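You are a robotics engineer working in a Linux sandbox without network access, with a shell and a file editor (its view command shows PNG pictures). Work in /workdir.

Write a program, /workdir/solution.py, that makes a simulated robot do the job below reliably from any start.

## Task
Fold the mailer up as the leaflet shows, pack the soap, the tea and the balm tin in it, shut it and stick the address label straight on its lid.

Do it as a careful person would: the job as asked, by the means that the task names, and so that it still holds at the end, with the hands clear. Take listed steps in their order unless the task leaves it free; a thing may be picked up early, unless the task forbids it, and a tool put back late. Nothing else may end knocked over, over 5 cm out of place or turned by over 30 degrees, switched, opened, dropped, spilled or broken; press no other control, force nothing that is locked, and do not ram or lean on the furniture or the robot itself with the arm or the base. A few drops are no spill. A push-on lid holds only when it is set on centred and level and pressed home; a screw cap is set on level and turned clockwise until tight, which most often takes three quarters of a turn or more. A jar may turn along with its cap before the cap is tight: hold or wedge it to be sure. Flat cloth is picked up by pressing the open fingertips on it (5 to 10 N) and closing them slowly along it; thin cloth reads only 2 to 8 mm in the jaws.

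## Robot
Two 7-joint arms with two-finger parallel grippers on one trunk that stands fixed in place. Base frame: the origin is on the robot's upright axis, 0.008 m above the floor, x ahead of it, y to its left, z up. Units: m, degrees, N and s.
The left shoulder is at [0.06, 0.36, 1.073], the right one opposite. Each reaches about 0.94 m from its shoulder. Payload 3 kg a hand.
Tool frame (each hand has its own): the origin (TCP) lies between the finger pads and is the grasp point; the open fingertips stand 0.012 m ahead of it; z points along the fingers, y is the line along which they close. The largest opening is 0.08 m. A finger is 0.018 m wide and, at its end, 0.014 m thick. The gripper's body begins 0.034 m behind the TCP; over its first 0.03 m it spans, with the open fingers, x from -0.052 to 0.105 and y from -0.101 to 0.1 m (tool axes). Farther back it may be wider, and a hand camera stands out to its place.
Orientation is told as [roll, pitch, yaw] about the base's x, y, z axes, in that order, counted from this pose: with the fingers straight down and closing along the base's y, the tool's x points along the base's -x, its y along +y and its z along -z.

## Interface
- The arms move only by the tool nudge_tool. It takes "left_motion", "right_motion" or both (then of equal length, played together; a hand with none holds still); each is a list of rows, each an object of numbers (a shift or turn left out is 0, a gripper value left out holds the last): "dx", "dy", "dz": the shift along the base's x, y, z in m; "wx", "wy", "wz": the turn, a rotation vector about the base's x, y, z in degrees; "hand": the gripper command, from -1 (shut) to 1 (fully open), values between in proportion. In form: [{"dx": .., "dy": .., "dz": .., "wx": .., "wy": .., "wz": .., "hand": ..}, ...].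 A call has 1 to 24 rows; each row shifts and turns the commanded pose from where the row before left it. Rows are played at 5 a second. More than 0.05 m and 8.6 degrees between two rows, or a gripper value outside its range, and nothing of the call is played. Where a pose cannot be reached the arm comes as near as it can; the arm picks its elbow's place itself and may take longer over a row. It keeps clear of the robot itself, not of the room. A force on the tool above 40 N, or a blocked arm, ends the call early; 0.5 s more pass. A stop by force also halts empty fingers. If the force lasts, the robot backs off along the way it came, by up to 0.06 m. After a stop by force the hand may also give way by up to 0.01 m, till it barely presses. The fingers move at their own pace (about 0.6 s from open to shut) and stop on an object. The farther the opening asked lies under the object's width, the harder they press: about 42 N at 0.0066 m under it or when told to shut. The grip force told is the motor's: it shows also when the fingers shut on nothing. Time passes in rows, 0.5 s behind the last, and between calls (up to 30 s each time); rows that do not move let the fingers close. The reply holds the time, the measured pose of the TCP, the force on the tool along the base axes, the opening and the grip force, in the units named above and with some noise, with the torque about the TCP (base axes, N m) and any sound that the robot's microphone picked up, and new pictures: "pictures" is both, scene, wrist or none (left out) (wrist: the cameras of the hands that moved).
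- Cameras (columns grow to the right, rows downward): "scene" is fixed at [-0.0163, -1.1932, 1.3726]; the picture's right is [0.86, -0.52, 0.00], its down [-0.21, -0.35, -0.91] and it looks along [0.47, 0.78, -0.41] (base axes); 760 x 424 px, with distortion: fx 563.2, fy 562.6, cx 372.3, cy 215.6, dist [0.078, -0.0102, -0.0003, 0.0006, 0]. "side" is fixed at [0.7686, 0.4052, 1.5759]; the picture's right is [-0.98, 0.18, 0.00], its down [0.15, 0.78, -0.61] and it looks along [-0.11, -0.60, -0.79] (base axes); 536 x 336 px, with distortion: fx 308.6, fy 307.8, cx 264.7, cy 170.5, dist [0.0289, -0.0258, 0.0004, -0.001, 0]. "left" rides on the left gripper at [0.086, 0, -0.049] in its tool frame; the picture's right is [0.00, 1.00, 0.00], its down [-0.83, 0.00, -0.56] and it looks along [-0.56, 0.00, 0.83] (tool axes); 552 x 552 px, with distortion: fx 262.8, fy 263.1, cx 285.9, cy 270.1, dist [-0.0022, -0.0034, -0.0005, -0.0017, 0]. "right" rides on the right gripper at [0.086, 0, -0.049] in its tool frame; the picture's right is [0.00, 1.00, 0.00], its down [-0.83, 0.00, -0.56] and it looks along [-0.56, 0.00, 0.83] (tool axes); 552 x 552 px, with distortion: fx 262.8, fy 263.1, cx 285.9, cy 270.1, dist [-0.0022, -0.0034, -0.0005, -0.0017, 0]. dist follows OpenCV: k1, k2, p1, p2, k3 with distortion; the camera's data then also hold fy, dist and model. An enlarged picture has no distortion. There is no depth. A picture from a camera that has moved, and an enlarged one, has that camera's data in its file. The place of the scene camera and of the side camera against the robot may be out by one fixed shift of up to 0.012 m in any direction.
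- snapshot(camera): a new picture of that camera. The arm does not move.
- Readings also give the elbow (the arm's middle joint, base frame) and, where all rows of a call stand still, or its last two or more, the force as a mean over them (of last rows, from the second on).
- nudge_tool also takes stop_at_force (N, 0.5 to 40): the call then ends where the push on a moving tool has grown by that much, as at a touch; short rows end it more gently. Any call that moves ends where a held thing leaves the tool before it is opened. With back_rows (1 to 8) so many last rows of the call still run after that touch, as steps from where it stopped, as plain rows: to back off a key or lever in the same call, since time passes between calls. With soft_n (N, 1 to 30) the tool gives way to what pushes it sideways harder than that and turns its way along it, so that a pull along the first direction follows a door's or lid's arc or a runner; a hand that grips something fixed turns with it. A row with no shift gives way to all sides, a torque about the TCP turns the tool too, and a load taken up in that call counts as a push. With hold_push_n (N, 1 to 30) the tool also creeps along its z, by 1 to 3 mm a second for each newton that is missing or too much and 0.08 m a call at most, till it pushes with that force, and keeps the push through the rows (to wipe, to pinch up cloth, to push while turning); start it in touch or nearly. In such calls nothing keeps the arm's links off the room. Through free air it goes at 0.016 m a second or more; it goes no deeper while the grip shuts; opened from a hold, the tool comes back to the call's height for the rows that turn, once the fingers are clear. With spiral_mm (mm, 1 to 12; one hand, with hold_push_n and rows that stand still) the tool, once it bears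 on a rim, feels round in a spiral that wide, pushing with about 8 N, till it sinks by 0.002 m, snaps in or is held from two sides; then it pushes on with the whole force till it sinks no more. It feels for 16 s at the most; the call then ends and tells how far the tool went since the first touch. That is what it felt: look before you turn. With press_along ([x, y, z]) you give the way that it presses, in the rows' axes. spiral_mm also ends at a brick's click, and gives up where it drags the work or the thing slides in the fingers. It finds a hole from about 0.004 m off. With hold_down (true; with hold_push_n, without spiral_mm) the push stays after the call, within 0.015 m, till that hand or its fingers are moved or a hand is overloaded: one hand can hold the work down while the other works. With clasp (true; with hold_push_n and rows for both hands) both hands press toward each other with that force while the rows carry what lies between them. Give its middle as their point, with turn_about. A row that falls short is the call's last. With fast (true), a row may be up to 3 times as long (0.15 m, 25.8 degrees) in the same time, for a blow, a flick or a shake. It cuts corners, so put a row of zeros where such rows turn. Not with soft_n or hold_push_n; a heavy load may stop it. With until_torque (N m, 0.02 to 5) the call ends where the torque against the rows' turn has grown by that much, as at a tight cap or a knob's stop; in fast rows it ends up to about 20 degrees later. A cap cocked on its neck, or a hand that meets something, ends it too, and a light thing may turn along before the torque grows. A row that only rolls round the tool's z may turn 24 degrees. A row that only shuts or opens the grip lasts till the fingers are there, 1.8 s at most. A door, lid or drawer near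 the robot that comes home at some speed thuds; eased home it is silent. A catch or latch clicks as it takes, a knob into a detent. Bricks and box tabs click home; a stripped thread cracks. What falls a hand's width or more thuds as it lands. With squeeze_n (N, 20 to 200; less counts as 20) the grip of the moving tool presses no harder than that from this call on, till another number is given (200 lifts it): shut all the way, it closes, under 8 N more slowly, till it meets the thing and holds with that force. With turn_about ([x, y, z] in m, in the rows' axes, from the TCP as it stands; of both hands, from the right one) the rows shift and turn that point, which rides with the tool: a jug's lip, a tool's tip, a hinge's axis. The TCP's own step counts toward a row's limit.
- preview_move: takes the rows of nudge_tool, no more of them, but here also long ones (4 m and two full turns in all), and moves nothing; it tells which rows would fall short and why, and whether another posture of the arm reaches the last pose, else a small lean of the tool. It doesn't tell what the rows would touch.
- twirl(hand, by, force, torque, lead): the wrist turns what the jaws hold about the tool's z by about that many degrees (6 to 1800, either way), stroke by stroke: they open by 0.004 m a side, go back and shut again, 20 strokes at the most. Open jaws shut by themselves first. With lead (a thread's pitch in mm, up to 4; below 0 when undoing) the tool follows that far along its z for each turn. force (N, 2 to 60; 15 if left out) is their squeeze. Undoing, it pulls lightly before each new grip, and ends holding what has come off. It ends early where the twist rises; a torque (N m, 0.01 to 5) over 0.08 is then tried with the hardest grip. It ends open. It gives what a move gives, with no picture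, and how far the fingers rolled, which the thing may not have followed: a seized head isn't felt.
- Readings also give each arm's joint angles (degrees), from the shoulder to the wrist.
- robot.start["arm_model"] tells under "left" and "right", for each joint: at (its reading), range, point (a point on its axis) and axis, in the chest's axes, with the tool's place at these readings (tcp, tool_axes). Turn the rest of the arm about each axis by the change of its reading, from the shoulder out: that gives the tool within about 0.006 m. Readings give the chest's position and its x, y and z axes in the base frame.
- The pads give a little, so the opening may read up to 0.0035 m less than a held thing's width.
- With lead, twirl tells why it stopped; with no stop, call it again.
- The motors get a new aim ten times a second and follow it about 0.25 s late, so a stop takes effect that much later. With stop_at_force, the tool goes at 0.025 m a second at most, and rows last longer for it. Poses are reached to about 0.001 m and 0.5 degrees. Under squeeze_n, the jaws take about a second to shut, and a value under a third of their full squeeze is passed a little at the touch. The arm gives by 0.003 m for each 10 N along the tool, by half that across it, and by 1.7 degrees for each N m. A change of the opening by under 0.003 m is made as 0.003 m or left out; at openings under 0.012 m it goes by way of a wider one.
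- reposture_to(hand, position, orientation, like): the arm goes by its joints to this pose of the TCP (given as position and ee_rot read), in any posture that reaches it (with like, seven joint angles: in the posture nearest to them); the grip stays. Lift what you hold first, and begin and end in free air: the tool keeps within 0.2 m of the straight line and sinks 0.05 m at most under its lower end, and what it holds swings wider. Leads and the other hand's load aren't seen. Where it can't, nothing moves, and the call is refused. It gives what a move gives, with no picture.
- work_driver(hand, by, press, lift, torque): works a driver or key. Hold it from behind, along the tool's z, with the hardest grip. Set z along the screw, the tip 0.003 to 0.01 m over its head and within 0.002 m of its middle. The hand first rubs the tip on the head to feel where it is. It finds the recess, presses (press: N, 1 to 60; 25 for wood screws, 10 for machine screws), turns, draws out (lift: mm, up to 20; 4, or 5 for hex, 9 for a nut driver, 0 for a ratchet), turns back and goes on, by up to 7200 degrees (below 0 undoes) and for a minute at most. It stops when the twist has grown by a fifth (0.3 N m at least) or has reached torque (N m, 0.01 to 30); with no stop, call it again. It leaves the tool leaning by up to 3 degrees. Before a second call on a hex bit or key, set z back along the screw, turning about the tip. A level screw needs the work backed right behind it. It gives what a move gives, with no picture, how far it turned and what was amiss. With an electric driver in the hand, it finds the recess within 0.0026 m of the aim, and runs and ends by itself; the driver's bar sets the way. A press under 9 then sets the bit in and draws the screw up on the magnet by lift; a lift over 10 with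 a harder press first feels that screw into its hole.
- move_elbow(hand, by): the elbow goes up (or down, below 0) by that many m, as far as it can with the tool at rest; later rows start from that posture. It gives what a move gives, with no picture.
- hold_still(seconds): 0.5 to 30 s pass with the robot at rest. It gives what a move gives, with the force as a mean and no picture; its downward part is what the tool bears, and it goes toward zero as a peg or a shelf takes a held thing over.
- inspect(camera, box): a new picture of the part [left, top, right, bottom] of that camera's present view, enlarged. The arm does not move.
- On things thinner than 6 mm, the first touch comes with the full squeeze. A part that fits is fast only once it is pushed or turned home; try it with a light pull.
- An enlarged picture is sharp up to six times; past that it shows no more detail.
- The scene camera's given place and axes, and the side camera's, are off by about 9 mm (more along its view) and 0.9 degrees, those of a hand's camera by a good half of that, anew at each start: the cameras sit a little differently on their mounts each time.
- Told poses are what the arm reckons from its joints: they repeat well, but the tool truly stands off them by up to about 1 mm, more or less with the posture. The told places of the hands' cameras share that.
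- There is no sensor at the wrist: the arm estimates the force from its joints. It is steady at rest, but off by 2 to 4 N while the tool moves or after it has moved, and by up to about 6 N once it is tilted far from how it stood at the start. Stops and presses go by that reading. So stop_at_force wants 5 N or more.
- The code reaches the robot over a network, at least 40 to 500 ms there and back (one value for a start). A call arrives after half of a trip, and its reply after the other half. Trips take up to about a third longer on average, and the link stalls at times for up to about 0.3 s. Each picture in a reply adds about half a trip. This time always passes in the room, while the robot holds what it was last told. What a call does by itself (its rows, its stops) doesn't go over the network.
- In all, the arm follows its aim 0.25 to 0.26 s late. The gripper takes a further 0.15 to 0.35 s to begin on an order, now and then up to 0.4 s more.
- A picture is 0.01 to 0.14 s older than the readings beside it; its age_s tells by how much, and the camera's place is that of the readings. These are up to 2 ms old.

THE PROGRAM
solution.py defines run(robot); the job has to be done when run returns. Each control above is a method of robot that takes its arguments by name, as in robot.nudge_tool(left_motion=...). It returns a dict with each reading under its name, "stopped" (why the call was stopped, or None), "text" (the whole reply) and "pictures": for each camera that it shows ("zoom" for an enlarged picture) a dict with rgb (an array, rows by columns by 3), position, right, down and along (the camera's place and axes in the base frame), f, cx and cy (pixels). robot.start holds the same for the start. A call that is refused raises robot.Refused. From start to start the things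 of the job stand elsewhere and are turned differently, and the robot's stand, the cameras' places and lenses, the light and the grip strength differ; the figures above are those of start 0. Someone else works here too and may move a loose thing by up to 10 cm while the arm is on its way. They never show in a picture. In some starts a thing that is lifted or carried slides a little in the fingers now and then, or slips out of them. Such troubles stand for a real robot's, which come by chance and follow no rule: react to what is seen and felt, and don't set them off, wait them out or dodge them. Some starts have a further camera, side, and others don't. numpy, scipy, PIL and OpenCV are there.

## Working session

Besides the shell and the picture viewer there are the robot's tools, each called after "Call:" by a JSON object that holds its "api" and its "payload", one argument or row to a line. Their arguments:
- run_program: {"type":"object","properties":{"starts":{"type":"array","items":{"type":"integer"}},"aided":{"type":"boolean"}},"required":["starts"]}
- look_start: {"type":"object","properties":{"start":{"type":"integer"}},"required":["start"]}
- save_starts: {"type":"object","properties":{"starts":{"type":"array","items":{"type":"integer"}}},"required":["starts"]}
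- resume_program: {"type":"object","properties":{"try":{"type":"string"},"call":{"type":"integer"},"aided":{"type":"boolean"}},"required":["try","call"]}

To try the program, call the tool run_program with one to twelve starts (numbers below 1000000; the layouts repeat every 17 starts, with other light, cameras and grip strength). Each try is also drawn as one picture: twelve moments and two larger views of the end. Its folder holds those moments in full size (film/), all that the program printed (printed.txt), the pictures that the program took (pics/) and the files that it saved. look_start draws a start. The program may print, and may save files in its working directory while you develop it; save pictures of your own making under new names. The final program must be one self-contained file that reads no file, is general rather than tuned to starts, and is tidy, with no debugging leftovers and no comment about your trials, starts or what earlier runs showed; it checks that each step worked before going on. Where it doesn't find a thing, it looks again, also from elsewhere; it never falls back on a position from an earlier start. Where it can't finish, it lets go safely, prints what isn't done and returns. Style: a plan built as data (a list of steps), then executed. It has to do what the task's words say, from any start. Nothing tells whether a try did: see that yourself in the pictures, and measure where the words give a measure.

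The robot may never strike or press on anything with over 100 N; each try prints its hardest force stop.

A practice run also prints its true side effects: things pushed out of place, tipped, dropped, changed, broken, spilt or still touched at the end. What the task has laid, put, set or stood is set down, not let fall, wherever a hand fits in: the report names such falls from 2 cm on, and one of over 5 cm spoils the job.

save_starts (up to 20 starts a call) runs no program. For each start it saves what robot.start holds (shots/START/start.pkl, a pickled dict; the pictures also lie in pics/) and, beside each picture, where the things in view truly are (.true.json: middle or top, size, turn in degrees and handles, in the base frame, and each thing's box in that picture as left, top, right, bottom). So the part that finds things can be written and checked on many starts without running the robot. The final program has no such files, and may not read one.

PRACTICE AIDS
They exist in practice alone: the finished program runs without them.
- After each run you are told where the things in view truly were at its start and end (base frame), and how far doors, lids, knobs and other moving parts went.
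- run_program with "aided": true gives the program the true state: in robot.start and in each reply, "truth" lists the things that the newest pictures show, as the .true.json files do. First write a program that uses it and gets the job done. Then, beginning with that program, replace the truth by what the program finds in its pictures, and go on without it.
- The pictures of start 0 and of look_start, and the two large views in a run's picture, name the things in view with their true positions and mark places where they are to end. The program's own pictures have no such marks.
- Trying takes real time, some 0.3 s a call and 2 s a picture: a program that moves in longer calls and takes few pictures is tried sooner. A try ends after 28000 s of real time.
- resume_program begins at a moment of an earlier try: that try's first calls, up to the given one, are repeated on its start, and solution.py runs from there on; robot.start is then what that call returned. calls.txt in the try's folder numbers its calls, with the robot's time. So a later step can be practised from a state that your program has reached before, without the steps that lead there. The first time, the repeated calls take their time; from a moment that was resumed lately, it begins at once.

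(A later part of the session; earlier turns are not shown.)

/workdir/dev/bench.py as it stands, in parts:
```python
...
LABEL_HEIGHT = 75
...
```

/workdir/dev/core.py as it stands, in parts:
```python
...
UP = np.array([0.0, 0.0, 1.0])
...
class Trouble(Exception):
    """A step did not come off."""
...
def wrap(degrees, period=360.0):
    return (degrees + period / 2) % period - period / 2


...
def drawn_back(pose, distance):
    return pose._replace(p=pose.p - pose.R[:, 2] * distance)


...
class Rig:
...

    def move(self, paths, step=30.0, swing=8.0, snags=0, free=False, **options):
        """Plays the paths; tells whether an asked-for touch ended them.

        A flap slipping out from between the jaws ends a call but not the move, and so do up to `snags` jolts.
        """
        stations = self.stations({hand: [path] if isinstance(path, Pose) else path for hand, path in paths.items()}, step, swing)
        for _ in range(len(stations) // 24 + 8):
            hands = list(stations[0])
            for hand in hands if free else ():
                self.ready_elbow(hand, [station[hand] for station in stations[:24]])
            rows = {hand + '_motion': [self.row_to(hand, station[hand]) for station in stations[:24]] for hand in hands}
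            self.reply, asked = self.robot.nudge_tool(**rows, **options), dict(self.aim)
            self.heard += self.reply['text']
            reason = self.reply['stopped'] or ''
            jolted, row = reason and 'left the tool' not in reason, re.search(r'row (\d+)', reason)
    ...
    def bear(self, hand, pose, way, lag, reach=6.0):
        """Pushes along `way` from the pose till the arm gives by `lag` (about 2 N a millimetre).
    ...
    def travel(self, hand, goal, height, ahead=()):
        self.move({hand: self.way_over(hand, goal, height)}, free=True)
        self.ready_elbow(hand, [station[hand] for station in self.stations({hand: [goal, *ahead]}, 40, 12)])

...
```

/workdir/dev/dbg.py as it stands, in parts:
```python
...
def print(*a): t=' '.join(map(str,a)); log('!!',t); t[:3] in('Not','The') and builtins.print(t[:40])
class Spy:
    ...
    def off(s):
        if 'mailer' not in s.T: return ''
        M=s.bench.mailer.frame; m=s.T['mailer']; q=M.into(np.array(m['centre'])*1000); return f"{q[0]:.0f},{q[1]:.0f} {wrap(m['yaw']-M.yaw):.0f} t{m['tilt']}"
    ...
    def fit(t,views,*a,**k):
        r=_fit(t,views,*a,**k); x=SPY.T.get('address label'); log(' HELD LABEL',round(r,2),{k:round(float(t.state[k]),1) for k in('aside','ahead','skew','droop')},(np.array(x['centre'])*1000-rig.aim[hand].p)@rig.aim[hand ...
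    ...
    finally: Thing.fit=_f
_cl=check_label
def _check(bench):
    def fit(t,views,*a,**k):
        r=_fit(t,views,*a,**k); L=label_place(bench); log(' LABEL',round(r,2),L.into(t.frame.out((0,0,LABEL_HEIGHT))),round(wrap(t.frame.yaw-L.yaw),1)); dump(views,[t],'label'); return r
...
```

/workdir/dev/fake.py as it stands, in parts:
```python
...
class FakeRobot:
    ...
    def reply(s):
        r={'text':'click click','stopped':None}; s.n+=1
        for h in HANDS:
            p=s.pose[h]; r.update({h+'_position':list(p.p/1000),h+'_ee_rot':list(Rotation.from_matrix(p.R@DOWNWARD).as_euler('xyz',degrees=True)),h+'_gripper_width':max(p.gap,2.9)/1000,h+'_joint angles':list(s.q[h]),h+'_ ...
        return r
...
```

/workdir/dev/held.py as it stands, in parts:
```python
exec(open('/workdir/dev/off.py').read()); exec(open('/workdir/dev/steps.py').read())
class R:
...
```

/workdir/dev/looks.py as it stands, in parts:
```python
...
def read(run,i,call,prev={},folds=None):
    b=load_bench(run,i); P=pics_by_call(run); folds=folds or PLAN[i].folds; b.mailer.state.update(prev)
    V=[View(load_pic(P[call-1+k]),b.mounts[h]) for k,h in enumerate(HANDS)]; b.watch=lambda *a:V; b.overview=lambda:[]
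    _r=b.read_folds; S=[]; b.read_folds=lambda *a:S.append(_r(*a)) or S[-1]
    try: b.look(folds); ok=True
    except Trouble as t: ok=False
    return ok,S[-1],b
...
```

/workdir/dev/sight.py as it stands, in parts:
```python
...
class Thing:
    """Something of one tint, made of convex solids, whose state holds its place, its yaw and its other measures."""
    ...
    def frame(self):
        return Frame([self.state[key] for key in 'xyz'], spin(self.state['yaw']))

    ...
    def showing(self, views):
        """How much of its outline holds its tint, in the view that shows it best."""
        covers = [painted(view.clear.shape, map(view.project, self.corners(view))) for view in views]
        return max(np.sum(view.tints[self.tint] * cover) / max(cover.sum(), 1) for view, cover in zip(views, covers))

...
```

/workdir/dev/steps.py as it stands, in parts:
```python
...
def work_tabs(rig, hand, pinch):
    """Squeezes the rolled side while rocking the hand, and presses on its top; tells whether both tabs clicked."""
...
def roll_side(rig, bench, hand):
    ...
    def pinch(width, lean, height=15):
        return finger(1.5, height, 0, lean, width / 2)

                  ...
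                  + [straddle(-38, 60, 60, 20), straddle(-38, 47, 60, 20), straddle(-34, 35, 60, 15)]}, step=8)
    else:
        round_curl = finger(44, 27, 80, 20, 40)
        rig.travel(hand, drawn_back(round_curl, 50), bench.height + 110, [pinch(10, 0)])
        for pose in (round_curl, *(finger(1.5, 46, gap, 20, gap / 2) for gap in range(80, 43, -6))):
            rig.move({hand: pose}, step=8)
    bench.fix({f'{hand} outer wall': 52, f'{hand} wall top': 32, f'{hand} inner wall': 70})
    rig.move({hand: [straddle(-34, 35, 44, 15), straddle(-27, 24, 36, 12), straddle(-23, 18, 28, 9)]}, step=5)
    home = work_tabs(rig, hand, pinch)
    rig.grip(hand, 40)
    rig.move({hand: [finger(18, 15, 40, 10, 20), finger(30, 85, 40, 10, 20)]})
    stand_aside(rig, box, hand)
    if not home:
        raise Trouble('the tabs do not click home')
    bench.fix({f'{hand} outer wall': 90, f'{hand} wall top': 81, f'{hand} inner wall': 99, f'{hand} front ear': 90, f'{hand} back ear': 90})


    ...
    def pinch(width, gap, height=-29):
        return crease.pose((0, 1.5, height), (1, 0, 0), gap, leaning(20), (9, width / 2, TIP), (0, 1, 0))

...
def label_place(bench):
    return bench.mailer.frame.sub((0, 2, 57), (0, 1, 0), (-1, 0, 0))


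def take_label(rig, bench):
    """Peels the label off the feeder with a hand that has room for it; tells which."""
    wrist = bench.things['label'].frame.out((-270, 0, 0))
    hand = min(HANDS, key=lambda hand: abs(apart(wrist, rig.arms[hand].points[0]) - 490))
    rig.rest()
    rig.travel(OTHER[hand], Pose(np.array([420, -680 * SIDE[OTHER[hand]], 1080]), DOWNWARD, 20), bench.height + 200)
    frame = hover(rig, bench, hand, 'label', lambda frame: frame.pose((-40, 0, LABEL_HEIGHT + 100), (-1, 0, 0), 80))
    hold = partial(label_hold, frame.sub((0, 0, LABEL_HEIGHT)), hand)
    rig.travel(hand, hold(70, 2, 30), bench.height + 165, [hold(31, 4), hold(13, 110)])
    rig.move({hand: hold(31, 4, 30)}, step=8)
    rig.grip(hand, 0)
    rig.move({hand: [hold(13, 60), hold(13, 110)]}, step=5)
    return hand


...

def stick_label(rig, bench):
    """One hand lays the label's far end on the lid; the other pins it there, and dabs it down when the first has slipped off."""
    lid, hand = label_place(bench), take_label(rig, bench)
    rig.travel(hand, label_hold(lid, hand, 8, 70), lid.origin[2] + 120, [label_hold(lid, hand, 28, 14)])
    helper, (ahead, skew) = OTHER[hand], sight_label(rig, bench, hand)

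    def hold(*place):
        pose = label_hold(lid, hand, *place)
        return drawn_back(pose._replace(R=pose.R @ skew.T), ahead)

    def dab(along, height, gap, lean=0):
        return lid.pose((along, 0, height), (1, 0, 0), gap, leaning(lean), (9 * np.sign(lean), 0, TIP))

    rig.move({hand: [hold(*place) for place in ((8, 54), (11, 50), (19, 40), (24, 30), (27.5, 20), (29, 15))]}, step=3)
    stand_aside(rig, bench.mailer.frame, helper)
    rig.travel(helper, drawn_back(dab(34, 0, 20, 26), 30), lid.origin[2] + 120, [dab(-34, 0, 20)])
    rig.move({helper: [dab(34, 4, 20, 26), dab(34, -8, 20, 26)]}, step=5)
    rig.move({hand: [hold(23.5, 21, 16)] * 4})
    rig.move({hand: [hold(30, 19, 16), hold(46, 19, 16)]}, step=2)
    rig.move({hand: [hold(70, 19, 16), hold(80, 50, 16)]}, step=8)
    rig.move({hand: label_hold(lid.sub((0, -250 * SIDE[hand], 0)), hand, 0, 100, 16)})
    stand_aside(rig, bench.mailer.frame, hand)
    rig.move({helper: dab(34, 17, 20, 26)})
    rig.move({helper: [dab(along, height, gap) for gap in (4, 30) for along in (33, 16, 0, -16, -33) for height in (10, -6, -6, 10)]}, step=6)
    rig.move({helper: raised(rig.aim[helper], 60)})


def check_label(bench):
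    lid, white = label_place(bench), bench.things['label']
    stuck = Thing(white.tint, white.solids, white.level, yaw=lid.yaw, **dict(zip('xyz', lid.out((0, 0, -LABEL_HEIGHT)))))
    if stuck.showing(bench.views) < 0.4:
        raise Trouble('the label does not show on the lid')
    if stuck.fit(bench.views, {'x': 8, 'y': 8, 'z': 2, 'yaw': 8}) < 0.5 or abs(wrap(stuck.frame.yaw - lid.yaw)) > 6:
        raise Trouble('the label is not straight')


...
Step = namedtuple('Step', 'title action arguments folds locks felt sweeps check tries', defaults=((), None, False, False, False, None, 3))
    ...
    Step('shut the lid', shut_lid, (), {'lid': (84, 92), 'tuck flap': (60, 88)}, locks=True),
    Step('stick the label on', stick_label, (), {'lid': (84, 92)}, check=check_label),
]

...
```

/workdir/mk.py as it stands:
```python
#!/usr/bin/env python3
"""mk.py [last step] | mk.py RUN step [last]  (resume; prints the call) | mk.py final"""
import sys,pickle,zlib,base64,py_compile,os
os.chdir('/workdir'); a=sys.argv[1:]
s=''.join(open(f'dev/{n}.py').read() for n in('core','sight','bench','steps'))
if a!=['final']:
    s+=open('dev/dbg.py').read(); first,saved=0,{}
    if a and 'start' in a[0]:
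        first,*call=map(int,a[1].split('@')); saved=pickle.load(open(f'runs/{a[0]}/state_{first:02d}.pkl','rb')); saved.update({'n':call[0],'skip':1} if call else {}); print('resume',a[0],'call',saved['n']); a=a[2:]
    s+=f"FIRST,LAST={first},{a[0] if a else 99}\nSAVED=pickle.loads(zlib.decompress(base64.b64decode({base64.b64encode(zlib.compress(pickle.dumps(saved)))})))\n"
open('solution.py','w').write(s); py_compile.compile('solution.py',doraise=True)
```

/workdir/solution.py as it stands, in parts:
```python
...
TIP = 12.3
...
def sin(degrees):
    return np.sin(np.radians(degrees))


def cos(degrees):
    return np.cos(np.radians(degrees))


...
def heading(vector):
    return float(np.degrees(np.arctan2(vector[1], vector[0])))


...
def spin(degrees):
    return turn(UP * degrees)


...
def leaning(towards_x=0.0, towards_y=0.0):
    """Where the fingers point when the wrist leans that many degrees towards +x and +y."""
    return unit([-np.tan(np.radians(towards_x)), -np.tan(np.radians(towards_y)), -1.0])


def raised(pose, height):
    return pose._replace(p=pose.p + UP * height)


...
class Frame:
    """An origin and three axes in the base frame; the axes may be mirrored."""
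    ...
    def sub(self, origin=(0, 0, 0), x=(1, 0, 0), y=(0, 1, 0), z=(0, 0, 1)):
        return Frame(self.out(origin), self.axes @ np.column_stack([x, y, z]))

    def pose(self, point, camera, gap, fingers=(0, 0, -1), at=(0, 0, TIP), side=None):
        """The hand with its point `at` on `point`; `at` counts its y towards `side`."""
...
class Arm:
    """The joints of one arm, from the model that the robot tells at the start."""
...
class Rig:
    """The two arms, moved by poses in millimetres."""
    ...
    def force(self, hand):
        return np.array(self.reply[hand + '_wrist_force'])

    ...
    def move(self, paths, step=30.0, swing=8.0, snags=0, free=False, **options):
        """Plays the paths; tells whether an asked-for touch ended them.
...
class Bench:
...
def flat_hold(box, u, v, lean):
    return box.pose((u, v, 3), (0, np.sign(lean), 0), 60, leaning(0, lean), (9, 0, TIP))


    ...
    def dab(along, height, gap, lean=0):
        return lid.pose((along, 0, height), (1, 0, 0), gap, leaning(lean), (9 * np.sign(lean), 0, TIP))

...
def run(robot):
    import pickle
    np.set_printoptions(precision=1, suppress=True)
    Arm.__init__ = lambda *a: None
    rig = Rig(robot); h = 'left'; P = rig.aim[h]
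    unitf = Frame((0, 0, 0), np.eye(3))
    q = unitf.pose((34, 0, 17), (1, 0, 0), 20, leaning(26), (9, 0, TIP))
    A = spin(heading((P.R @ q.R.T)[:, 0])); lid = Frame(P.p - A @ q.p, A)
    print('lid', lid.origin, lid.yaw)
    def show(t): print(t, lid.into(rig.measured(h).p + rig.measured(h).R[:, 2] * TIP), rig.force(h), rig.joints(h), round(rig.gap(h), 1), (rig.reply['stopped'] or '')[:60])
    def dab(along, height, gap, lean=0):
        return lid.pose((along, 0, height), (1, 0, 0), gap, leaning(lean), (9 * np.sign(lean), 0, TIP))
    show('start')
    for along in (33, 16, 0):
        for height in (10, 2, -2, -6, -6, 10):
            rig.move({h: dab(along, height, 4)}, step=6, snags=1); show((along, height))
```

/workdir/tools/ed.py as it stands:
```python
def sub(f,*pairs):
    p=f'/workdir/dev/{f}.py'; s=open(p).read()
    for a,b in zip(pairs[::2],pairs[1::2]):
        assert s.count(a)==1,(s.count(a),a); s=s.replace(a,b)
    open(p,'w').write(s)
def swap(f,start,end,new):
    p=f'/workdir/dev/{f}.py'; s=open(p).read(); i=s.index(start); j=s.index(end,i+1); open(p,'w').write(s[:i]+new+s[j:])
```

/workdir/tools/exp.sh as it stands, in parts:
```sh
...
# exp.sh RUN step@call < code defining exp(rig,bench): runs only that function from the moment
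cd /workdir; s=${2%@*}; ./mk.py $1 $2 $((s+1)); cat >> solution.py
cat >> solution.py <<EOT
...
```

Call:
{"api": "resume_program", "payload": {
  "try": "113_start5112",
  "call": 500
}}

```text
start 5112: the program ran to its end; ended at 1052 s after 18 calls; force stops 0; side effects: none; picture: runs/114_start5112/film.png
truly, at the start (base frame, m): mailer middle [0.611, -0.223, 0.749], turned 154.0 degrees; soap middle [0.533, 0.028, 0.759], turned -64.0 degrees; mailer inside top [0.609, -0.226, 0.751], turned 154.0 degrees; tea middle [0.615, 0.195, 0.759], turned -162.0 degrees; balm tin middle [0.495, -0.636, 0.758], turned -111.0 degrees; address label middle [0.724, -0.475, 0.823], turned -127.0 degrees; mailer right lid wing middle [0.441, -0.317, 0.749], turned to 0.0 degrees (shut 90.0, open 0.0); mailer lid middle [0.542, -0.366, 0.749], turned to -0.0 degrees (shut 90.0, open 0.0); mailer tuck flap middle [0.509, -0.433, 0.749], turned to -0.0 degrees (shut 90.0, open 0.0); mailer right back ear middle [0.466, -0.24, 0.749], turned to 0.0 degrees (shut 90.0, open 0.0); mailer back wall middle [0.576, -0.295, 0.749], turned to -0.0 degrees (shut 90.0, open 0.0); mailer right front ear middle [0.534, -0.099, 0.749], turned to -0.0 degrees (shut 90.0, open 0.0); mailer right outer wall middle [0.493, -0.166, 0.749], turned to -0.0 degrees (shut 90.0, open 0.0); mailer right wall top middle [0.465, -0.152, 0.749], turned to 0.0 degrees (shut 90.0, open 0.0); mailer right inner wall middle [0.438, -0.139, 0.749], turned to 0.0 degrees (shut 90.0, open 0.0); mailer left lid wing middle [0.642, -0.415, 0.749], turned to 0.0 degrees (shut 90.0, open 0.0)
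truly, at the end (base frame, m): mailer middle [0.571, -0.011, 0.749], turned -95.0 degrees; soap middle [0.574, 0.036, 0.762], turned -5.0 degrees; mailer inside top [0.575, -0.011, 0.751], turned -95.0 degrees; tea middle [0.564, -0.068, 0.762], turned -94.0 degrees; balm tin middle [0.566, -0.016, 0.761], turned -147.0 degrees; address label middle [0.574, -0.013, 0.804], turned -95.0 degrees; mailer lid middle [0.571, -0.011, 0.802], turned to 91.5 degrees (shut 90.0, open 0.0); mailer back wall middle [0.623, -0.015, 0.777], turned to 91.1 degrees (shut 90.0, open 0.0); mailer tuck flap middle [0.521, -0.007, 0.776], turned to 88.0 degrees (shut 90.0, open 0.0); mailer front wall middle [0.518, -0.007, 0.777], turned to 89.4 degrees (shut 90.0, open 0.0); mailer right lid wing middle [0.564, -0.101, 0.782], turned to 94.5 degrees (shut 90.0, open 0.0); mailer right wall top middle [0.562, -0.111, 0.805], turned to 85.3 degrees (shut 90.0, open 0.0); mailer left lid wing middle [0.579, 0.078, 0.782], turned to 96.0 degrees (shut 90.0, open 0.0); mailer left wall top middle [0.579, 0.089, 0.805], turned to 84.9 degrees (shut 90.0, open 0.0); mailer right inner wall middle [0.563, -0.107, 0.778], turned to 93.9 degrees (shut 90.0, open 0.0); mailer left inner wall middle [0.579, 0.085, 0.778], turned to 94.4 degrees (shut 90.0, open 0.0)
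truly, parts that move: mailer right lid wing turns from 90 (shut) to 0 (open) degrees: 0 at the start, -1.5 to 172 on the way, 94.5 at the end; mailer lid turns from 90 (shut) to 0 (open) degrees: -0 at the start, -38.9 to 91.5 on the way, 91.5 at the end; mailer tuck flap turns from 90 (shut) to 0 (open) degrees: -0 at the start, -0.1 to 106.7 on the way, 88 at the end; mailer right back ear turns from 90 (shut) to 0 (open) degrees: 0 at the start, -10.3 to 151 on the way, 89.5 at the end; mailer back wall turns from 90 (shut) to 0 (open) degrees: -0 at the start, -0 to 140.6 on the way, 91.1 at the end; mailer right front ear turns from 90 (shut) to 0 (open) degrees: -0 at the start, -0.9 to 170.8 on the way, 89.4 at the end; mailer right outer wall turns from 90 (shut) to 0 (open) degrees: -0 at the start, -1.6 to 90.5 on the way, 89.5 at the end; mailer right wall top turns from 90 (shut) to 0 (open) degrees: 0 at the start, -0.9 to 99.5 on the way, 85.3 at the end
lid [575.8 -12.5 804.8] -5.043837096699902
start [25.9  0.  20.9] [0.8 0.6 1.8] [  -9.    82.3   76.1   69.   -57.1   96.  -127.7] 20.0 
(33, 10) [32.9 -0.3  9.9] [-0.8  1.9  1.6] [ -20.    75.6   73.5   94.9  -76.6   72.8 -114.4] 4.1 
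(33, 2) [33.3 -1.3  2.5] [0.8 0.8 3.5] [ -19.6   76.1   72.8   94.4  -76.8   72.2 -114.4] 4.1 
(33, -2) [33.4 -1.1  1.4] [-1.9  3.4  8.7] [ -19.6   76.1   72.6   94.5  -76.9   72.  -114.4] 4.1 
(33, -6) [33.5 -1.2  1.3] [-1.7  3.1 16. ] [ -19.6   76.    72.6   94.7  -77.    71.7 -114.2] 4.1 
(33, -6) [33.5 -1.1  1.3] [-2.1  3.1 16. ] [ -19.6   76.    72.5   94.7  -77.1   71.7 -114.2] 4.1 
(33, 10) [32.7 -0.4 10. ] [1.9 0.9 1.1] [ -19.8   75.1   73.1   94.8  -75.9   72.4 -114.5] 4.1 
(16, 10) [15.9 -0.8 10.3] [1.6 1.9 1.6] [ -21.6   75.    74.    98.5  -77.    72.3 -112.3] 4.1 
(16, 2) [15.6 -0.7  1.9] [0.2 1.1 1.6] [ -21.2   75.5   73.2   98.3  -77.3   71.7 -112.3] 4.1 
(16, -2) [15.8 -1.1  0.8] [-0.7  1.7  7. ] [ -21.2   75.5   73.    98.3  -77.5   71.5 -112.2] 4.1 
(16, -6) [15.7 -1.1  0.7] [-2.7  3.6 14.5] [ -21.2   75.4   72.9   98.4  -77.5   71.3 -112.1] 4.1 
(16, -6) [15.7 -1.2  0.7] [-2.6  3.6 14.1] [ -21.2   75.4   72.9   98.4  -77.6   71.3 -112.1] 4.1 
(16, 10) [15.7 -1.1  9.9] [1.2 0.3 0.4] [ -21.4   74.6   73.5   98.5  -76.4   71.9 -112.4] 4.1 
(0, 10) [ 0.3 -1.1 10.6] [0.2 0.3 1.8] [ -22.6   73.6   73.6  101.8  -76.5   71.2 -110.6] 4.1 
(0, 2) [ 0.1 -1.   1.9] [0.7 0.3 0.8] [ -22.6   74.9   73.5  101.6  -77.8   71.2 -110.4] 4.1 
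(0, -2) [ 0.1 -1.   0.1] [0.2 2.1 5.1] [ -22.5   74.9   73.3  101.6  -77.9   71.  -110.3] 4.1 
(0, -6) [-0.3 -0.9 -0.3] [-2.8  5.5 13. ] [ -22.5   74.8   73.1  101.7  -78.    70.8 -110.2] 4.1 
(0, -6) [-0.3 -0.9 -0.3] [-3.   5.3 13.5] [ -22.5   74.8   73.1  101.7  -78.    70.8 -110.2] 4.1 
(0, 10) [-0.5 -1.  10.2] [1.6 0.3 2.4] [ -22.8   73.9   73.9  101.9  -76.8   71.4 -110.4] 4.1
```

```bash
cd /workdir && python3 - <<'E'
s=open('solution.py').read()
i=s.index("    for along in (33, 16, 0):\n        for height in (10, 2")
s=s[:i]+'''    for step, limit in ((6, 32), (6, 22), (3, 22), (2, 22)):
        out = []
        for gap in (4, 30):
          for along in (33, 16, 0, -16, -33):
            rig.move({h: dab(along, 10, gap)}, step=6)
            out.append(int(rig.move({h: [dab(along, -6, gap)] * 2}, step=step, stop_at_force=limit))); out.append(round(rig.force(h)[2]))
            rig.move({h: dab(along, 10, gap)}, step=6)
        print(step, limit, out[::2], out[1::2])
'''
open('solution.py','w').write(s)
E
```

```text
(no output)
```

Call:
{"api": "resume_program", "payload": {
  "try": "113_start5112",
  "call": 500
}}

```text
start 5112: the program ran to its end; ended at 1228 s after 120 calls; force stops 0; side effects: none; picture: runs/115_start5112/film.png
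truly, at the start (base frame, m): mailer middle [0.611, -0.223, 0.749], turned 154.0 degrees; soap middle [0.533, 0.028, 0.759], turned -64.0 degrees; mailer inside top [0.609, -0.226, 0.751], turned 154.0 degrees; tea middle [0.615, 0.195, 0.759], turned -162.0 degrees; balm tin middle [0.495, -0.636, 0.758], turned -111.0 degrees; address label middle [0.724, -0.475, 0.823], turned -127.0 degrees; mailer right lid wing middle [0.441, -0.317, 0.749], turned to 0.0 degrees (shut 90.0, open 0.0); mailer lid middle [0.542, -0.366, 0.749], turned to -0.0 degrees (shut 90.0, open 0.0); mailer tuck flap middle [0.509, -0.433, 0.749], turned to -0.0 degrees (shut 90.0, open 0.0); mailer right back ear middle [0.466, -0.24, 0.749], turned to 0.0 degrees (shut 90.0, open 0.0); mailer back wall middle [0.576, -0.295, 0.749], turned to -0.0 degrees (shut 90.0, open 0.0); mailer right front ear middle [0.534, -0.099, 0.749], turned to -0.0 degrees (shut 90.0, open 0.0); mailer right outer wall middle [0.493, -0.166, 0.749], turned to -0.0 degrees (shut 90.0, open 0.0); mailer right wall top middle [0.465, -0.152, 0.749], turned to 0.0 degrees (shut 90.0, open 0.0); mailer right inner wall middle [0.438, -0.139, 0.749], turned to 0.0 degrees (shut 90.0, open 0.0); mailer left lid wing middle [0.642, -0.415, 0.749], turned to 0.0 degrees (shut 90.0, open 0.0)
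truly, at the end (base frame, m): mailer middle [0.573, -0.013, 0.749], turned -95.0 degrees; address label middle [0.576, -0.015, 0.804], turned -95.0 degrees; mailer lid middle [0.574, -0.013, 0.802], turned to 91.5 degrees (shut 90.0, open 0.0); mailer front wall middle [0.521, -0.009, 0.777], turned to 89.4 degrees (shut 90.0, open 0.0); mailer back wall middle [0.625, -0.017, 0.777], turned to 91.1 degrees (shut 90.0, open 0.0); mailer right lid wing middle [0.566, -0.103, 0.782], turned to 94.5 degrees (shut 90.0, open 0.0); mailer left wall top middle [0.581, 0.087, 0.805], turned to 84.9 degrees (shut 90.0, open 0.0); mailer right wall top middle [0.565, -0.113, 0.805], turned to 85.3 degrees (shut 90.0, open 0.0); mailer left inner wall middle [0.581, 0.083, 0.778], turned to 94.4 degrees (shut 90.0, open 0.0); mailer right inner wall middle [0.565, -0.109, 0.778], turned to 93.9 degrees (shut 90.0, open 0.0); mailer right front ear middle [0.535, -0.11, 0.776], turned to 89.4 degrees (shut 90.0, open 0.0); mailer left outer wall middle [0.582, 0.09, 0.777], turned to 89.5 degrees (shut 90.0, open 0.0); mailer right outer wall middle [0.565, -0.116, 0.777], turned to 89.5 degrees (shut 90.0, open 0.0); mailer left back ear middle [0.61, 0.084, 0.775], turned to 89.5 degrees (shut 90.0, open 0.0); mailer right back ear middle [0.594, -0.115, 0.775], turned to 89.5 degrees (shut 90.0, open 0.0); label feeder middle [0.757, -0.499, 0.785], turned -127.0 degrees
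truly, parts that move: mailer right lid wing turns from 90 (shut) to 0 (open) degrees: 0 at the start, 0 to 94.5 on the way, 94.5 at the end; mailer lid turns from 90 (shut) to 0 (open) degrees: -0 at the start, -0 to 91.5 on the way, 91.5 at the end; mailer tuck flap turns from 90 (shut) to 0 (open) degrees: -0 at the start, -0 to -0 on the way, -0 at the end; mailer right back ear turns from 90 (shut) to 0 (open) degrees: 0 at the start, 0 to 89.5 on the way, 89.5 at the end; mailer back wall turns from 90 (shut) to 0 (open) degrees: -0 at the start, -0 to 91.1 on the way, 91.1 at the end; mailer right front ear turns from 90 (shut) to 0 (open) degrees: -0 at the start, -0 to 89.4 on the way, 89.4 at the end; mailer right outer wall turns from 90 (shut) to 0 (open) degrees: -0 at the start, -0 to 89.5 on the way, 89.5 at the end; mailer right wall top turns from 90 (shut) to 0 (open) degrees: 0 at the start, 0 to 85.3 on the way, 85.3 at the end
lid [575.8 -12.5 804.8] -5.043837096699902
start [25.9  0.  20.9] [0.8 0.6 1.8] [  -9.    82.3   76.1   69.   -57.1   96.  -127.7] 20.0 
6 32 [0, 0, 0, 0, 0, 0, 0, 0, 0, 0] [17, 14, 14, 11, 12, 16, 13, 14, 14, 11]
6 22 [0, 0, 0, 0, 0, 0, 0, 0, 0, 0] [16, 15, 16, 14, 14, 18, 15, 15, 10, 10]
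3 22 [0, 0, 0, 0, 0, 0, 0, 0, 0, 0] [16, 16, 15, 13, 10, 17, 16, 15, 14, 11]
2 22 [0, 0, 0, 0, 0, 0, 0, 0, 0, 0] [16, 16, 13, 14, 11, 17, 16, 13, 12, 11]
```

```bash
cd /workdir && python3 - <<'E'
s=open('solution.py').read()
i=s.index("    for step, limit in ((6, 32)")
s=s[:i]+'''    for n in range(3):
        try:
            rig.move({h: [dab(along, height, gap) for gap in (4, 30) for along in (33, 16, 0, -16, -33) for height in (10, -6, -6, 10)]}, step=6); show('through')
        except Trouble:
            show('stop'); print(rig.reply['text'][:1500])
        rig.move({h: [raised(rig.aim[h], 15), P]}, step=6); show('again')
'''
open('solution.py','w').write(s)
E
```

```text
(no output)
```

Call:
{"api": "resume_program", "payload": {
  "try": "113_start5112",
  "call": 500
}}

```text
start 5112: the program ran to its end; ended at 1119 s after 18 calls; force stops 0; side effects: none; picture: runs/116_start5112/film.png
truly, at the start (base frame, m): mailer middle [0.611, -0.223, 0.749], turned 154.0 degrees; soap middle [0.533, 0.028, 0.759], turned -64.0 degrees; mailer inside top [0.609, -0.226, 0.751], turned 154.0 degrees; tea middle [0.615, 0.195, 0.759], turned -162.0 degrees; balm tin middle [0.495, -0.636, 0.758], turned -111.0 degrees; address label middle [0.724, -0.475, 0.823], turned -127.0 degrees; mailer right lid wing middle [0.441, -0.317, 0.749], turned to 0.0 degrees (shut 90.0, open 0.0); mailer lid middle [0.542, -0.366, 0.749], turned to -0.0 degrees (shut 90.0, open 0.0); mailer tuck flap middle [0.509, -0.433, 0.749], turned to -0.0 degrees (shut 90.0, open 0.0); mailer right back ear middle [0.466, -0.24, 0.749], turned to 0.0 degrees (shut 90.0, open 0.0); mailer back wall middle [0.576, -0.295, 0.749], turned to -0.0 degrees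 (shut 90.0, open 0.0); mailer right front ear middle [0.534, -0.099, 0.749], turned to -0.0 degrees (shut 90.0, open 0.0); mailer right outer wall middle [0.493, -0.166, 0.749], turned to -0.0 degrees (shut 90.0, open 0.0); mailer right wall top middle [0.465, -0.152, 0.749], turned to 0.0 degrees (shut 90.0, open 0.0); mailer right inner wall middle [0.438, -0.139, 0.749], turned to 0.0 degrees (shut 90.0, open 0.0); mailer left lid wing middle [0.642, -0.415, 0.749], turned to 0.0 degrees (shut 90.0, open 0.0)
truly, at the end (base frame, m): mailer middle [0.573, -0.014, 0.749], turned -95.0 degrees; address label middle [0.576, -0.016, 0.804], turned -95.0 degrees; mailer lid middle [0.573, -0.014, 0.802], turned to 91.5 degrees (shut 90.0, open 0.0); mailer back wall middle [0.625, -0.018, 0.777], turned to 91.1 degrees (shut 90.0, open 0.0); mailer front wall middle [0.52, -0.009, 0.777], turned to 89.3 degrees (shut 90.0, open 0.0); mailer left wall top middle [0.581, 0.086, 0.805], turned to 84.9 degrees (shut 90.0, open 0.0); mailer right wall top middle [0.565, -0.114, 0.805], turned to 85.3 degrees (shut 90.0, open 0.0); mailer right lid wing middle [0.566, -0.104, 0.782], turned to 94.5 degrees (shut 90.0, open 0.0); mailer left back ear middle [0.61, 0.084, 0.775], turned to 89.5 degrees (shut 90.0, open 0.0); mailer left inner wall middle [0.581, 0.082, 0.778], turned to 94.4 degrees (shut 90.0, open 0.0); mailer right back ear middle [0.594, -0.116, 0.775], turned to 89.5 degrees (shut 90.0, open 0.0); mailer right inner wall middle [0.565, -0.11, 0.778], turned to 93.9 degrees (shut 90.0, open 0.0); mailer left outer wall middle [0.581, 0.089, 0.777], turned to 89.5 degrees (shut 90.0, open 0.0); mailer right outer wall middle [0.564, -0.117, 0.777], turned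 to 89.5 degrees (shut 90.0, open 0.0); mailer right front ear middle [0.535, -0.111, 0.776], turned to 89.4 degrees (shut 90.0, open 0.0); label feeder middle [0.757, -0.499, 0.785], turned -127.0 degrees
truly, parts that move: mailer right lid wing turns from 90 (shut) to 0 (open) degrees: 0 at the start, 0 to 94.5 on the way, 94.5 at the end; mailer lid turns from 90 (shut) to 0 (open) degrees: -0 at the start, -0 to 91.5 on the way, 91.5 at the end; mailer tuck flap turns from 90 (shut) to 0 (open) degrees: -0 at the start, -0 to -0 on the way, -0 at the end; mailer right back ear turns from 90 (shut) to 0 (open) degrees: 0 at the start, 0 to 89.5 on the way, 89.5 at the end; mailer back wall turns from 90 (shut) to 0 (open) degrees: -0 at the start, -0 to 91.1 on the way, 91.1 at the end; mailer right front ear turns from 90 (shut) to 0 (open) degrees: -0 at the start, -0 to 89.4 on the way, 89.4 at the end; mailer right outer wall turns from 90 (shut) to 0 (open) degrees: -0 at the start, -0 to 89.5 on the way, 89.5 at the end; mailer right wall top turns from 90 (shut) to 0 (open) degrees: 0 at the start, 0 to 85.3 on the way, 85.3 at the end
lid [575.8 -12.5 804.8] -5.043837096699902
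start [25.9  0.  20.9] [0.8 0.6 1.8] [  -9.    82.3   76.1   69.   -57.1   96.  -127.7] 20.0 
through [-33.   -0.7  10.2] [1.3 0.7 1.8] [ -25.4   72.9   74.7  108.3  -77.8   70.6 -106.6] 30.0 
again [25.7 -1.2 21.2] [ 0.9 -0.7  0.2] [  -8.4   81.3   74.8   68.7  -55.8   95.6 -128.3] 20.0 
through [-33.1  -0.7   9.9] [1.4 0.  0.8] [ -25.    71.9   74.   108.3  -76.9   69.9 -106.9] 30.0 
again [25.5 -1.  21.1] [0.9 1.5 2.8] [  -8.6   80.8   74.2   69.2  -55.2   94.9 -128.7] 20.0 
through [-32.8  -1.4   9.9] [0.9 0.7 1.6] [ -24.7   70.7   73.2  108.3  -75.8   68.6 -107. ] 30.0 
again [26.4 -0.5 20.9] [-0.1  0.1  1.3] [  -8.    80.    72.9   68.6  -53.7   94.6 -129. ] 20.0
```

```bash
cd /workdir && cp dev/final_v3.py solution.py && cat >> solution.py <<'E'


def run(robot):
    np.set_printoptions(precision=0, suppress=True)
    Arm.__init__ = lambda *a: None
    rig = Rig(robot); P = rig.aim['right']
    q = flat_hold(Frame((0, 0, 0), np.eye(3)), 0, -28, -27)
    A = spin(heading((P.R @ q.R.T)[:, 0])); box = Frame(P.p - A @ q.p, A)
    crease = box.sub((0, 52.5, 1.5), (0, 1, 0), (1, 0, 0))
    def push(angle, reach, lean, behind=0.0, give=0.0):
        point = (reach * cos(angle) + (1.5 - give) * sin(angle), 0, reach * sin(angle) - (1.5 - give) * cos(angle))
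        return crease.pose(point, (1, 0, 0), 50, leaning(lean), (-8.5, 0, TIP - behind))
    def over(angle, firm=1.0):
        return push(angle, np.interp(angle, (100, 125), (62, 50)), np.interp(angle, (80, 100, 150), (50, 44, 25)),
                    give=firm * np.interp(angle, (100, 135, 150), (2, 7, 13)))
    rig.aim['left'] = over(140)
    print('start', rig.force('left'), rig.force('right'))
    for angle in range(136, 79, -8):
        rig.move({'left': over(angle, 0.3)}, step=15, snags=1); print(angle, rig.force('left'), rig.force('right'))
E
```

```text
(no output)
```

Call:
{"api": "resume_program", "payload": {
  "try": "113_start5115",
  "call": 120
}}

```text
start 5115: the program ran to its end; ended at 229 s after 8 calls; force stops 0; side effects: order box is still touched; order box lid is still touched; picture: runs/117_start5115/film.png
truly, at the start (base frame, m): mailer middle [0.648, -0.155, 0.734], turned -1.0 degrees; soap middle [0.563, 0.153, 0.743], turned -77.0 degrees; mailer inside top [0.648, -0.151, 0.735], turned -1.0 degrees; tea middle [0.764, 0.21, 0.743], turned -60.0 degrees; balm tin middle [0.639, -0.331, 0.743], turned 17.0 degrees; address label middle [0.815, -0.453, 0.807], turned -118.0 degrees; mailer left front ear middle [0.524, -0.232, 0.734], turned to -0.0 degrees (shut 90.0, open 0.0); mailer tuck flap middle [0.651, 0.078, 0.734], turned to -0.0 degrees (shut 90.0, open 0.0); mailer lid middle [0.65, 0.003, 0.734], turned to -0.0 degrees (shut 90.0, open 0.0); mailer left wall top middle [0.486, -0.153, 0.734], turned to -0.0 degrees (shut 90.0, open 0.0); mailer left inner wall middle [0.455, -0.152, 0.734], turned to -0.0 degrees (shut 90.0, open 0.0); mailer left outer wall middle [0.517, -0.153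, 0.734], turned to -0.0 degrees (shut 90.0, open 0.0); mailer left lid wing middle [0.538, 0.006, 0.734], turned to 0.0 degrees (shut 90.0, open 0.0); mailer front wall middle [0.646, -0.235, 0.734], turned to -0.0 degrees (shut 90.0, open 0.0); mailer right lid wing middle [0.762, 0.003, 0.734], turned to 0.0 degrees (shut 90.0, open 0.0); mailer back wall middle [0.649, -0.075, 0.734], turned to -0.0 degrees (shut 90.0, open 0.0)
truly, at the end (base frame, m): mailer middle [0.563, -0.072, 0.734], turned -1.0 degrees; soap middle [0.667, 0.285, 0.743], turned -1.0 degrees; mailer inside top [0.563, -0.068, 0.735], turned -1.0 degrees; tea middle [0.775, 0.3, 0.743], turned -91.0 degrees; balm tin middle [0.62, -0.388, 0.743], turned 1.0 degrees; address label middle [0.815, -0.453, 0.807], turned -118.0 degrees; mailer front wall middle [0.562, -0.135, 0.759], turned to 67.0 degrees (shut 90.0, open 0.0); mailer back wall middle [0.563, -0.018, 0.761], turned to 86.7 degrees (shut 90.0, open 0.0); mailer lid middle [0.564, -0.003, 0.838], turned to -12.4 degrees (shut 90.0, open 0.0); mailer tuck flap middle [0.564, 0.017, 0.91], turned to 1.4 degrees (shut 90.0, open 0.0); mailer left lid wing middle [0.452, -0.001, 0.838], turned to 0.1 degrees (shut 90.0, open 0.0); mailer right lid wing middle [0.676, -0.004, 0.838], turned to 0.1 degrees (shut 90.0, open 0.0); mailer right front ear middle [0.684, -0.137, 0.758], turned to -1.1 degrees (shut 90.0, open 0.0); mailer left front ear middle [0.439, -0.133, 0.758], turned to -1.1 degrees (shut 90.0, open 0.0); mailer left back ear middle [0.441, -0.016, 0.76], turned to -1.2 degrees (shut 90.0, open 0.0); mailer right back ear middle [0.686, -0.019, 0.76], turned to -1.2 degrees (shut 90.0, open 0.0)
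truly, parts that move: mailer left front ear turns from 90 (shut) to 0 (open) degrees: -0 at the start, -1.1 to 0.3 on the way, -1.1 at the end; mailer tuck flap turns from 90 (shut) to 0 (open) degrees: -0 at the start, -0 to 2.3 on the way, 1.4 at the end; mailer lid turns from 90 (shut) to 0 (open) degrees: -0 at the start, -38.3 to 10.4 on the way, -12.4 at the end; mailer left wall top turns from 90 (shut) to 0 (open) degrees: -0 at the start, -0 to -0 on the way, -0 at the end; mailer left inner wall turns from 90 (shut) to 0 (open) degrees: -0 at the start, -0 to -0 on the way, -0 at the end; mailer left outer wall turns from 90 (shut) to 0 (open) degrees: -0 at the start, -0.2 to -0 on the way, -0.2 at the end; mailer left lid wing turns from 90 (shut) to 0 (open) degrees: 0 at the start, 0 to 0.1 on the way, 0.1 at the end; mailer front wall turns from 90 (shut) to 0 (open) degrees: -0 at the start, -0 to 68 on the way, 67 at the end
start [-0.  6. 18.] [-3. -2. 21.]
136 [ 3. -1.  6.] [-3. -3. 21.]
128 [ 2. -1.  2.] [-4. -2. 22.]
120 [ 0.  0. -0.] [-5. -3. 22.]
112 [ 2. -1.  1.] [-5. -3. 22.]
104 [ 2.  1. -0.] [-4. -2. 22.]
96 [ 2. -1. -1.] [-4. -2. 22.]
88 [ 0. -1. -1.] [-4. -2. 22.]
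80 [ 1.  1. -0.] [-4. -1. 22.]
```

```bash
cd /workdir && cp dev/final_v3.py solution.py; for r in 112_start3401 112_start3404 112_start3406 109_start32; do echo "# $r"; awk '/^== 13/{p=1} p' runs/$r/log.txt | grep "[LR]T=\|click" | grep -v LOOK | sed 's/[LR][FB]e=[-0-9]* //g; s/ [FB]=[-0-9]*//g; s/Lid=[-0-9]*//; s/|[^|]*t[0-9]*|/|/; s/roll_side\///' | cut -c1-110 | tail -14; done
```

```text
# 112_start3401
 241 work_tabs RI=84 RT=83 |-1,0,5| g18.3 
 242 work_tabs RI=100 RT=72 |1,2,5| g17.6 
 245 work_tabs RT=78 |1,1,6|3,-4,4 g9.5 
 247 work_tabs RT=81 |1,1,6| g13.4 >>heard: click, click
 262 lift_side/brace_wall RT=84 ||6,-5,18 
 275 lift_side LI=3 LO=6 LT=4 || 
 277 lift_side LI=0 LO=31 LT=0 ||6,-2,17 
 290 lock_second_side/roll_side LI=3 LO=87 LT=4 RT=87 ||2,-2,18 g11.5 
 291 lock_second_side/roll_side LI=26 LO=90 LT=99 ||4,-2,18 g60.7 
 294 work_tabs LI=83 LT=83 ||2,-1,17 g18.3 
 295 work_tabs LI=99 LT=73 |8,-0,4|1,-0,17 g17.8 
 299 work_tabs LI=102 LT=77 ||-0,0,18 g13.4 
 300 work_tabs LI=99 LT=80 ||0,0,17 g13.4 >>heard: click, click
 406 pinch_board/grip LT=83 || g9.7 
# 112_start3404
 242 work_tabs RI=78 RT=87 |-0,-1,8|4,-3,2 g19.0 
 243 work_tabs RI=98 RT=74 |-2,-1,8| g16.0 
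 244 work_tabs RI=103 RT=78 |0,-0,8| g14.7 
 245 work_tabs RI=99 RT=82 |1,1,7| g11.5 >>heard: click, click
 247 work_tabs RI=95 RT=85 |1,1,8| g9.5 
 272 lift_side LI=3 LO=5 LT=4 || 
 274 lift_side LI=0 LO=31 LT=0 ||6,-2,17 
 283 lock_second_side/take_wall RT=88 || 
 287 lock_second_side/roll_side LI=3 LO=88 LT=4 ||3,-4,20 g12.0 
 288 lock_second_side/roll_side LI=28 LT=99 |2,1,5|3,-4,19 g60.5 
 290 work_tabs LI=75 LT=89 ||3,-3,19 g19.5 
 291 work_tabs LI=98 LT=74 ||4,-3,19 g16.0 
 293 work_tabs LI=99 LT=81 ||1,-2,18 g11.5 >>heard: click, click
 295 work_tabs LI=95 LT=86 ||1,-2,19 g9.5 
# 112_start3406
 223 work_tabs RI=107 RT=70 |2,1,5| g16.4 
 226 work_tabs RI=104 RT=76 |2,2,6| g9.5 
 228 work_tabs RI=98 RT=82 |2,1,6|0,-1,8 g13.3 >>heard: click, click
 230 work_tabs RI=92 RT=89 |2,1,6|1,-3,16 g10.5 
 255 lift_side LI=3 LO=6 LT=3 || 
 257 lift_side LI=0 LO=31 LT=0 ||4,-3,19 
 270 lock_second_side/roll_side LI=3 LO=88 LT=4 ||4,-4,22 g12.3 
 271 lock_second_side/roll_side LI=28 LT=99 ||3,-3,21 g59.8 
 273 work_tabs LI=65 LT=96 ||1,-3,22 g21.3 
 274 work_tabs LI=88 LT=80 ||1,-1,20 g17.8 
 275 work_tabs LI=106 LT=70 |5,-1,2|0,-1,20 g16.8 
 278 work_tabs LI=103 LT=77 ||-2,-1,20 g9.5 
 280 work_tabs LI=98 LT=81 |-1,-1,5|-1,-1,20 g13.3 >>heard: click, click
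 412 fold_tuck/leave_side RT=86 Tk=105 |-1,-1,8| 
# 109_start32
 225 work_tabs RI=100 RT=73 || g15.8 
 226 work_tabs RI=104 RT=76 ||-4,-1,2 g14.7 
 227 work_tabs RI=99 RT=82 |1,3,4| g11.5 >>heard: click, click
 241 lift_side/brace_wall RT=85 ||3,-3,20 
 253 lift_side LI=3 LO=6 LT=4 ||4,1,4 
 255 lift_side LI=0 LO=31 LT=0 ||5,-1,19 
 268 lock_second_side/roll_side LI=3 LO=88 LT=4 RT=88 ||-2,-3,18 g11.8 
 269 lock_second_side/roll_side LI=26 LT=99 |5,-2,2|-0,-3,19 g60.8 
 271 work_tabs LI=68 LT=94 ||0,-3,19 g20.6 
 272 work_tabs LI=90 LT=78 ||-0,-2,20 g17.1 
 273 work_tabs LI=108 LT=70 |5,-1,2|-1,-1,19 g15.8 
 276 work_tabs LI=101 LT=79 |3,-1,5|-2,-1,18 g9.4 
 278 work_tabs  |1,0,5|-2,-1,19 g13.4 >>heard: click, click
 282 grip LT=82 ||-0,-2,20 g40.5 
```

```bash
cd /workdir && python3 - <<'E'
exec(open('/workdir/tools/ed.py').read())
sub('core',"swing=8.0, snags=0, free=False","swing=8.0, free=False",
"A flap slipping out from between the jaws ends a call but not the move, and so do up to `snags` jolts.",
"A flap slipping out from between the jaws ends a call but not the move, and so does one jolt unless the way should be `free`.",
"        for _ in range(len(stations) // 24 + 8):","        snags = 0 if free else 1\n        for _ in range(len(stations) // 24 + 8):")
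s=open('dev/steps.py').read().replace(', snags=1',''); open('dev/steps.py','w').write(s)
sub('steps',"""    home = work_tabs(rig, hand, pinch)
""","""    home = work_tabs(rig, hand, pinch)
    if home:
        rig.bear(hand, pinch(10, 0, 15)._replace(gap=13.5), -UP, 10, 12)
""",
'''def take_label(rig, bench):''','''def dab(lid, along, height, gap, lean=0, camera=1):
    return lid.pose((along, 0, height), (camera, 0, 0), gap, leaning(lean), (9 * np.sign(lean), 0, TIP))


def take_label(rig, bench):''',
'''def stick_label(rig, bench):
    """One hand lays the label's far end on the lid; the other pins it there, and dabs it down when the first has slipped off."""''',
'''def lay_label(rig, bench):
    """One hand lays the label's far end on the lid; the other pins it there while the first slips off."""''',
'''    def dab(along, height, gap, lean=0):
        return lid.pose((along, 0, height), (1, 0, 0), gap, leaning(lean), (9 * np.sign(lean), 0, TIP))
''','''    def pin(height):
        return dab(lid, 34, height, 20, 26)
''',
"drawn_back(dab(34, 0, 20, 26), 30), lid.origin[2] + 120, [dab(-34, 0, 20)])","drawn_back(pin(0), 30), lid.origin[2] + 120, [dab(lid, -34, 0, 20)])",
"[dab(34, 4, 20, 26), dab(34, -8, 20, 26)]","[pin(4), pin(-8)]",
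'''    rig.move({helper: dab(34, 17, 20, 26)})
    rig.move({helper: [dab(along, height, gap) for gap in (4, 30) for along in (33, 16, 0, -16, -33) for height in (10, -6, -6, 10)]}, step=6)
    rig.move({helper: raised(rig.aim[helper], 60)})


def check_label(bench):
    lid, white = label_place(bench), bench.things['label']
    stuck = Thing(white.tint, white.solids, white.level, yaw=lid.yaw, **dict(zip('xyz', lid.out((0, 0, -LABEL_HEIGHT)))))
    if stuck.showing(bench.views) < 0.4:
        raise Trouble('the label does not show on the lid')
    if stuck.fit(bench.views, {'x': 8, 'y': 8, 'z': 2, 'yaw': 8}) < 0.5 or abs(wrap(stuck.frame.yaw - lid.yaw)) > 6:
        raise Trouble('the label is not straight')
''','''    rig.move({helper: [pin(17), dab(lid, -33, 70, 20)]})


def press_label(rig, bench):
    lid = label_place(bench)
    dabs = [dab(lid, along, height, gap, camera=-1) for gap in (4, 30) for along in (33, 16, 0, -16, -33) for height in (10, -6, -6, 10)]
    rig.travel('left', raised(dabs[0], 20), lid.origin[2] + 90, dabs)
    rig.move({'left': dabs}, step=6)
    rig.move({'left': raised(dabs[-1], 60)})


def find_laid_label(bench):
    lid, white = label_place(bench), bench.things['label']
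    laid = Thing(white.tint, white.solids, white.level, yaw=lid.yaw, **dict(zip('xyz', lid.out((0, 0, -LABEL_HEIGHT)))))
    if laid.showing(bench.views) < 0.4:
        raise Trouble('the label does not show on the lid')
    return laid


def check_straight(bench):
    laid = find_laid_label(bench)
    if laid.fit(bench.views, {'x': 8, 'y': 8, 'z': 2, 'yaw': 8}) < 0.5 or abs(wrap(laid.frame.yaw - label_place(bench).yaw)) > 6:
        raise Trouble('the label is not straight')
''',
"""    Step('stick the label on', stick_label, (), {'lid': (84, 92)}, check=check_label),
""","""    Step('lay the label on the lid', lay_label, (), {'lid': (84, 92)}, check=find_laid_label),
    Step('press the label down', press_label, (), {'lid': (84, 92)}, felt=True, check=check_straight),
""")
sub('dbg','_cl=check_label','_cl=check_straight')
E
grep -n snags dev/core.py dev/steps.py dev/bench.py; python3 dev/fake.py 23 25 112_start3401 112_start3402 112_start3410; ./mk.py 112_start3401 13
```

```text
dev/core.py:265:        snags = 0 if free else 1
dev/core.py:282:            snags -= bool(jolted)
dev/core.py:283:            if snags < 0 or reason and not row:
112_start3401 edge 484 -6 flat [556. -72.] box [572.   0.] swings 10
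112_start3402 edge 306 1 flat [476.  20.] box [564. 116.] swings 14
112_start3410 edge 316 3 flat [488. -72.] box [548.   0.] swings 11
resume 112_start3401 call 225
```

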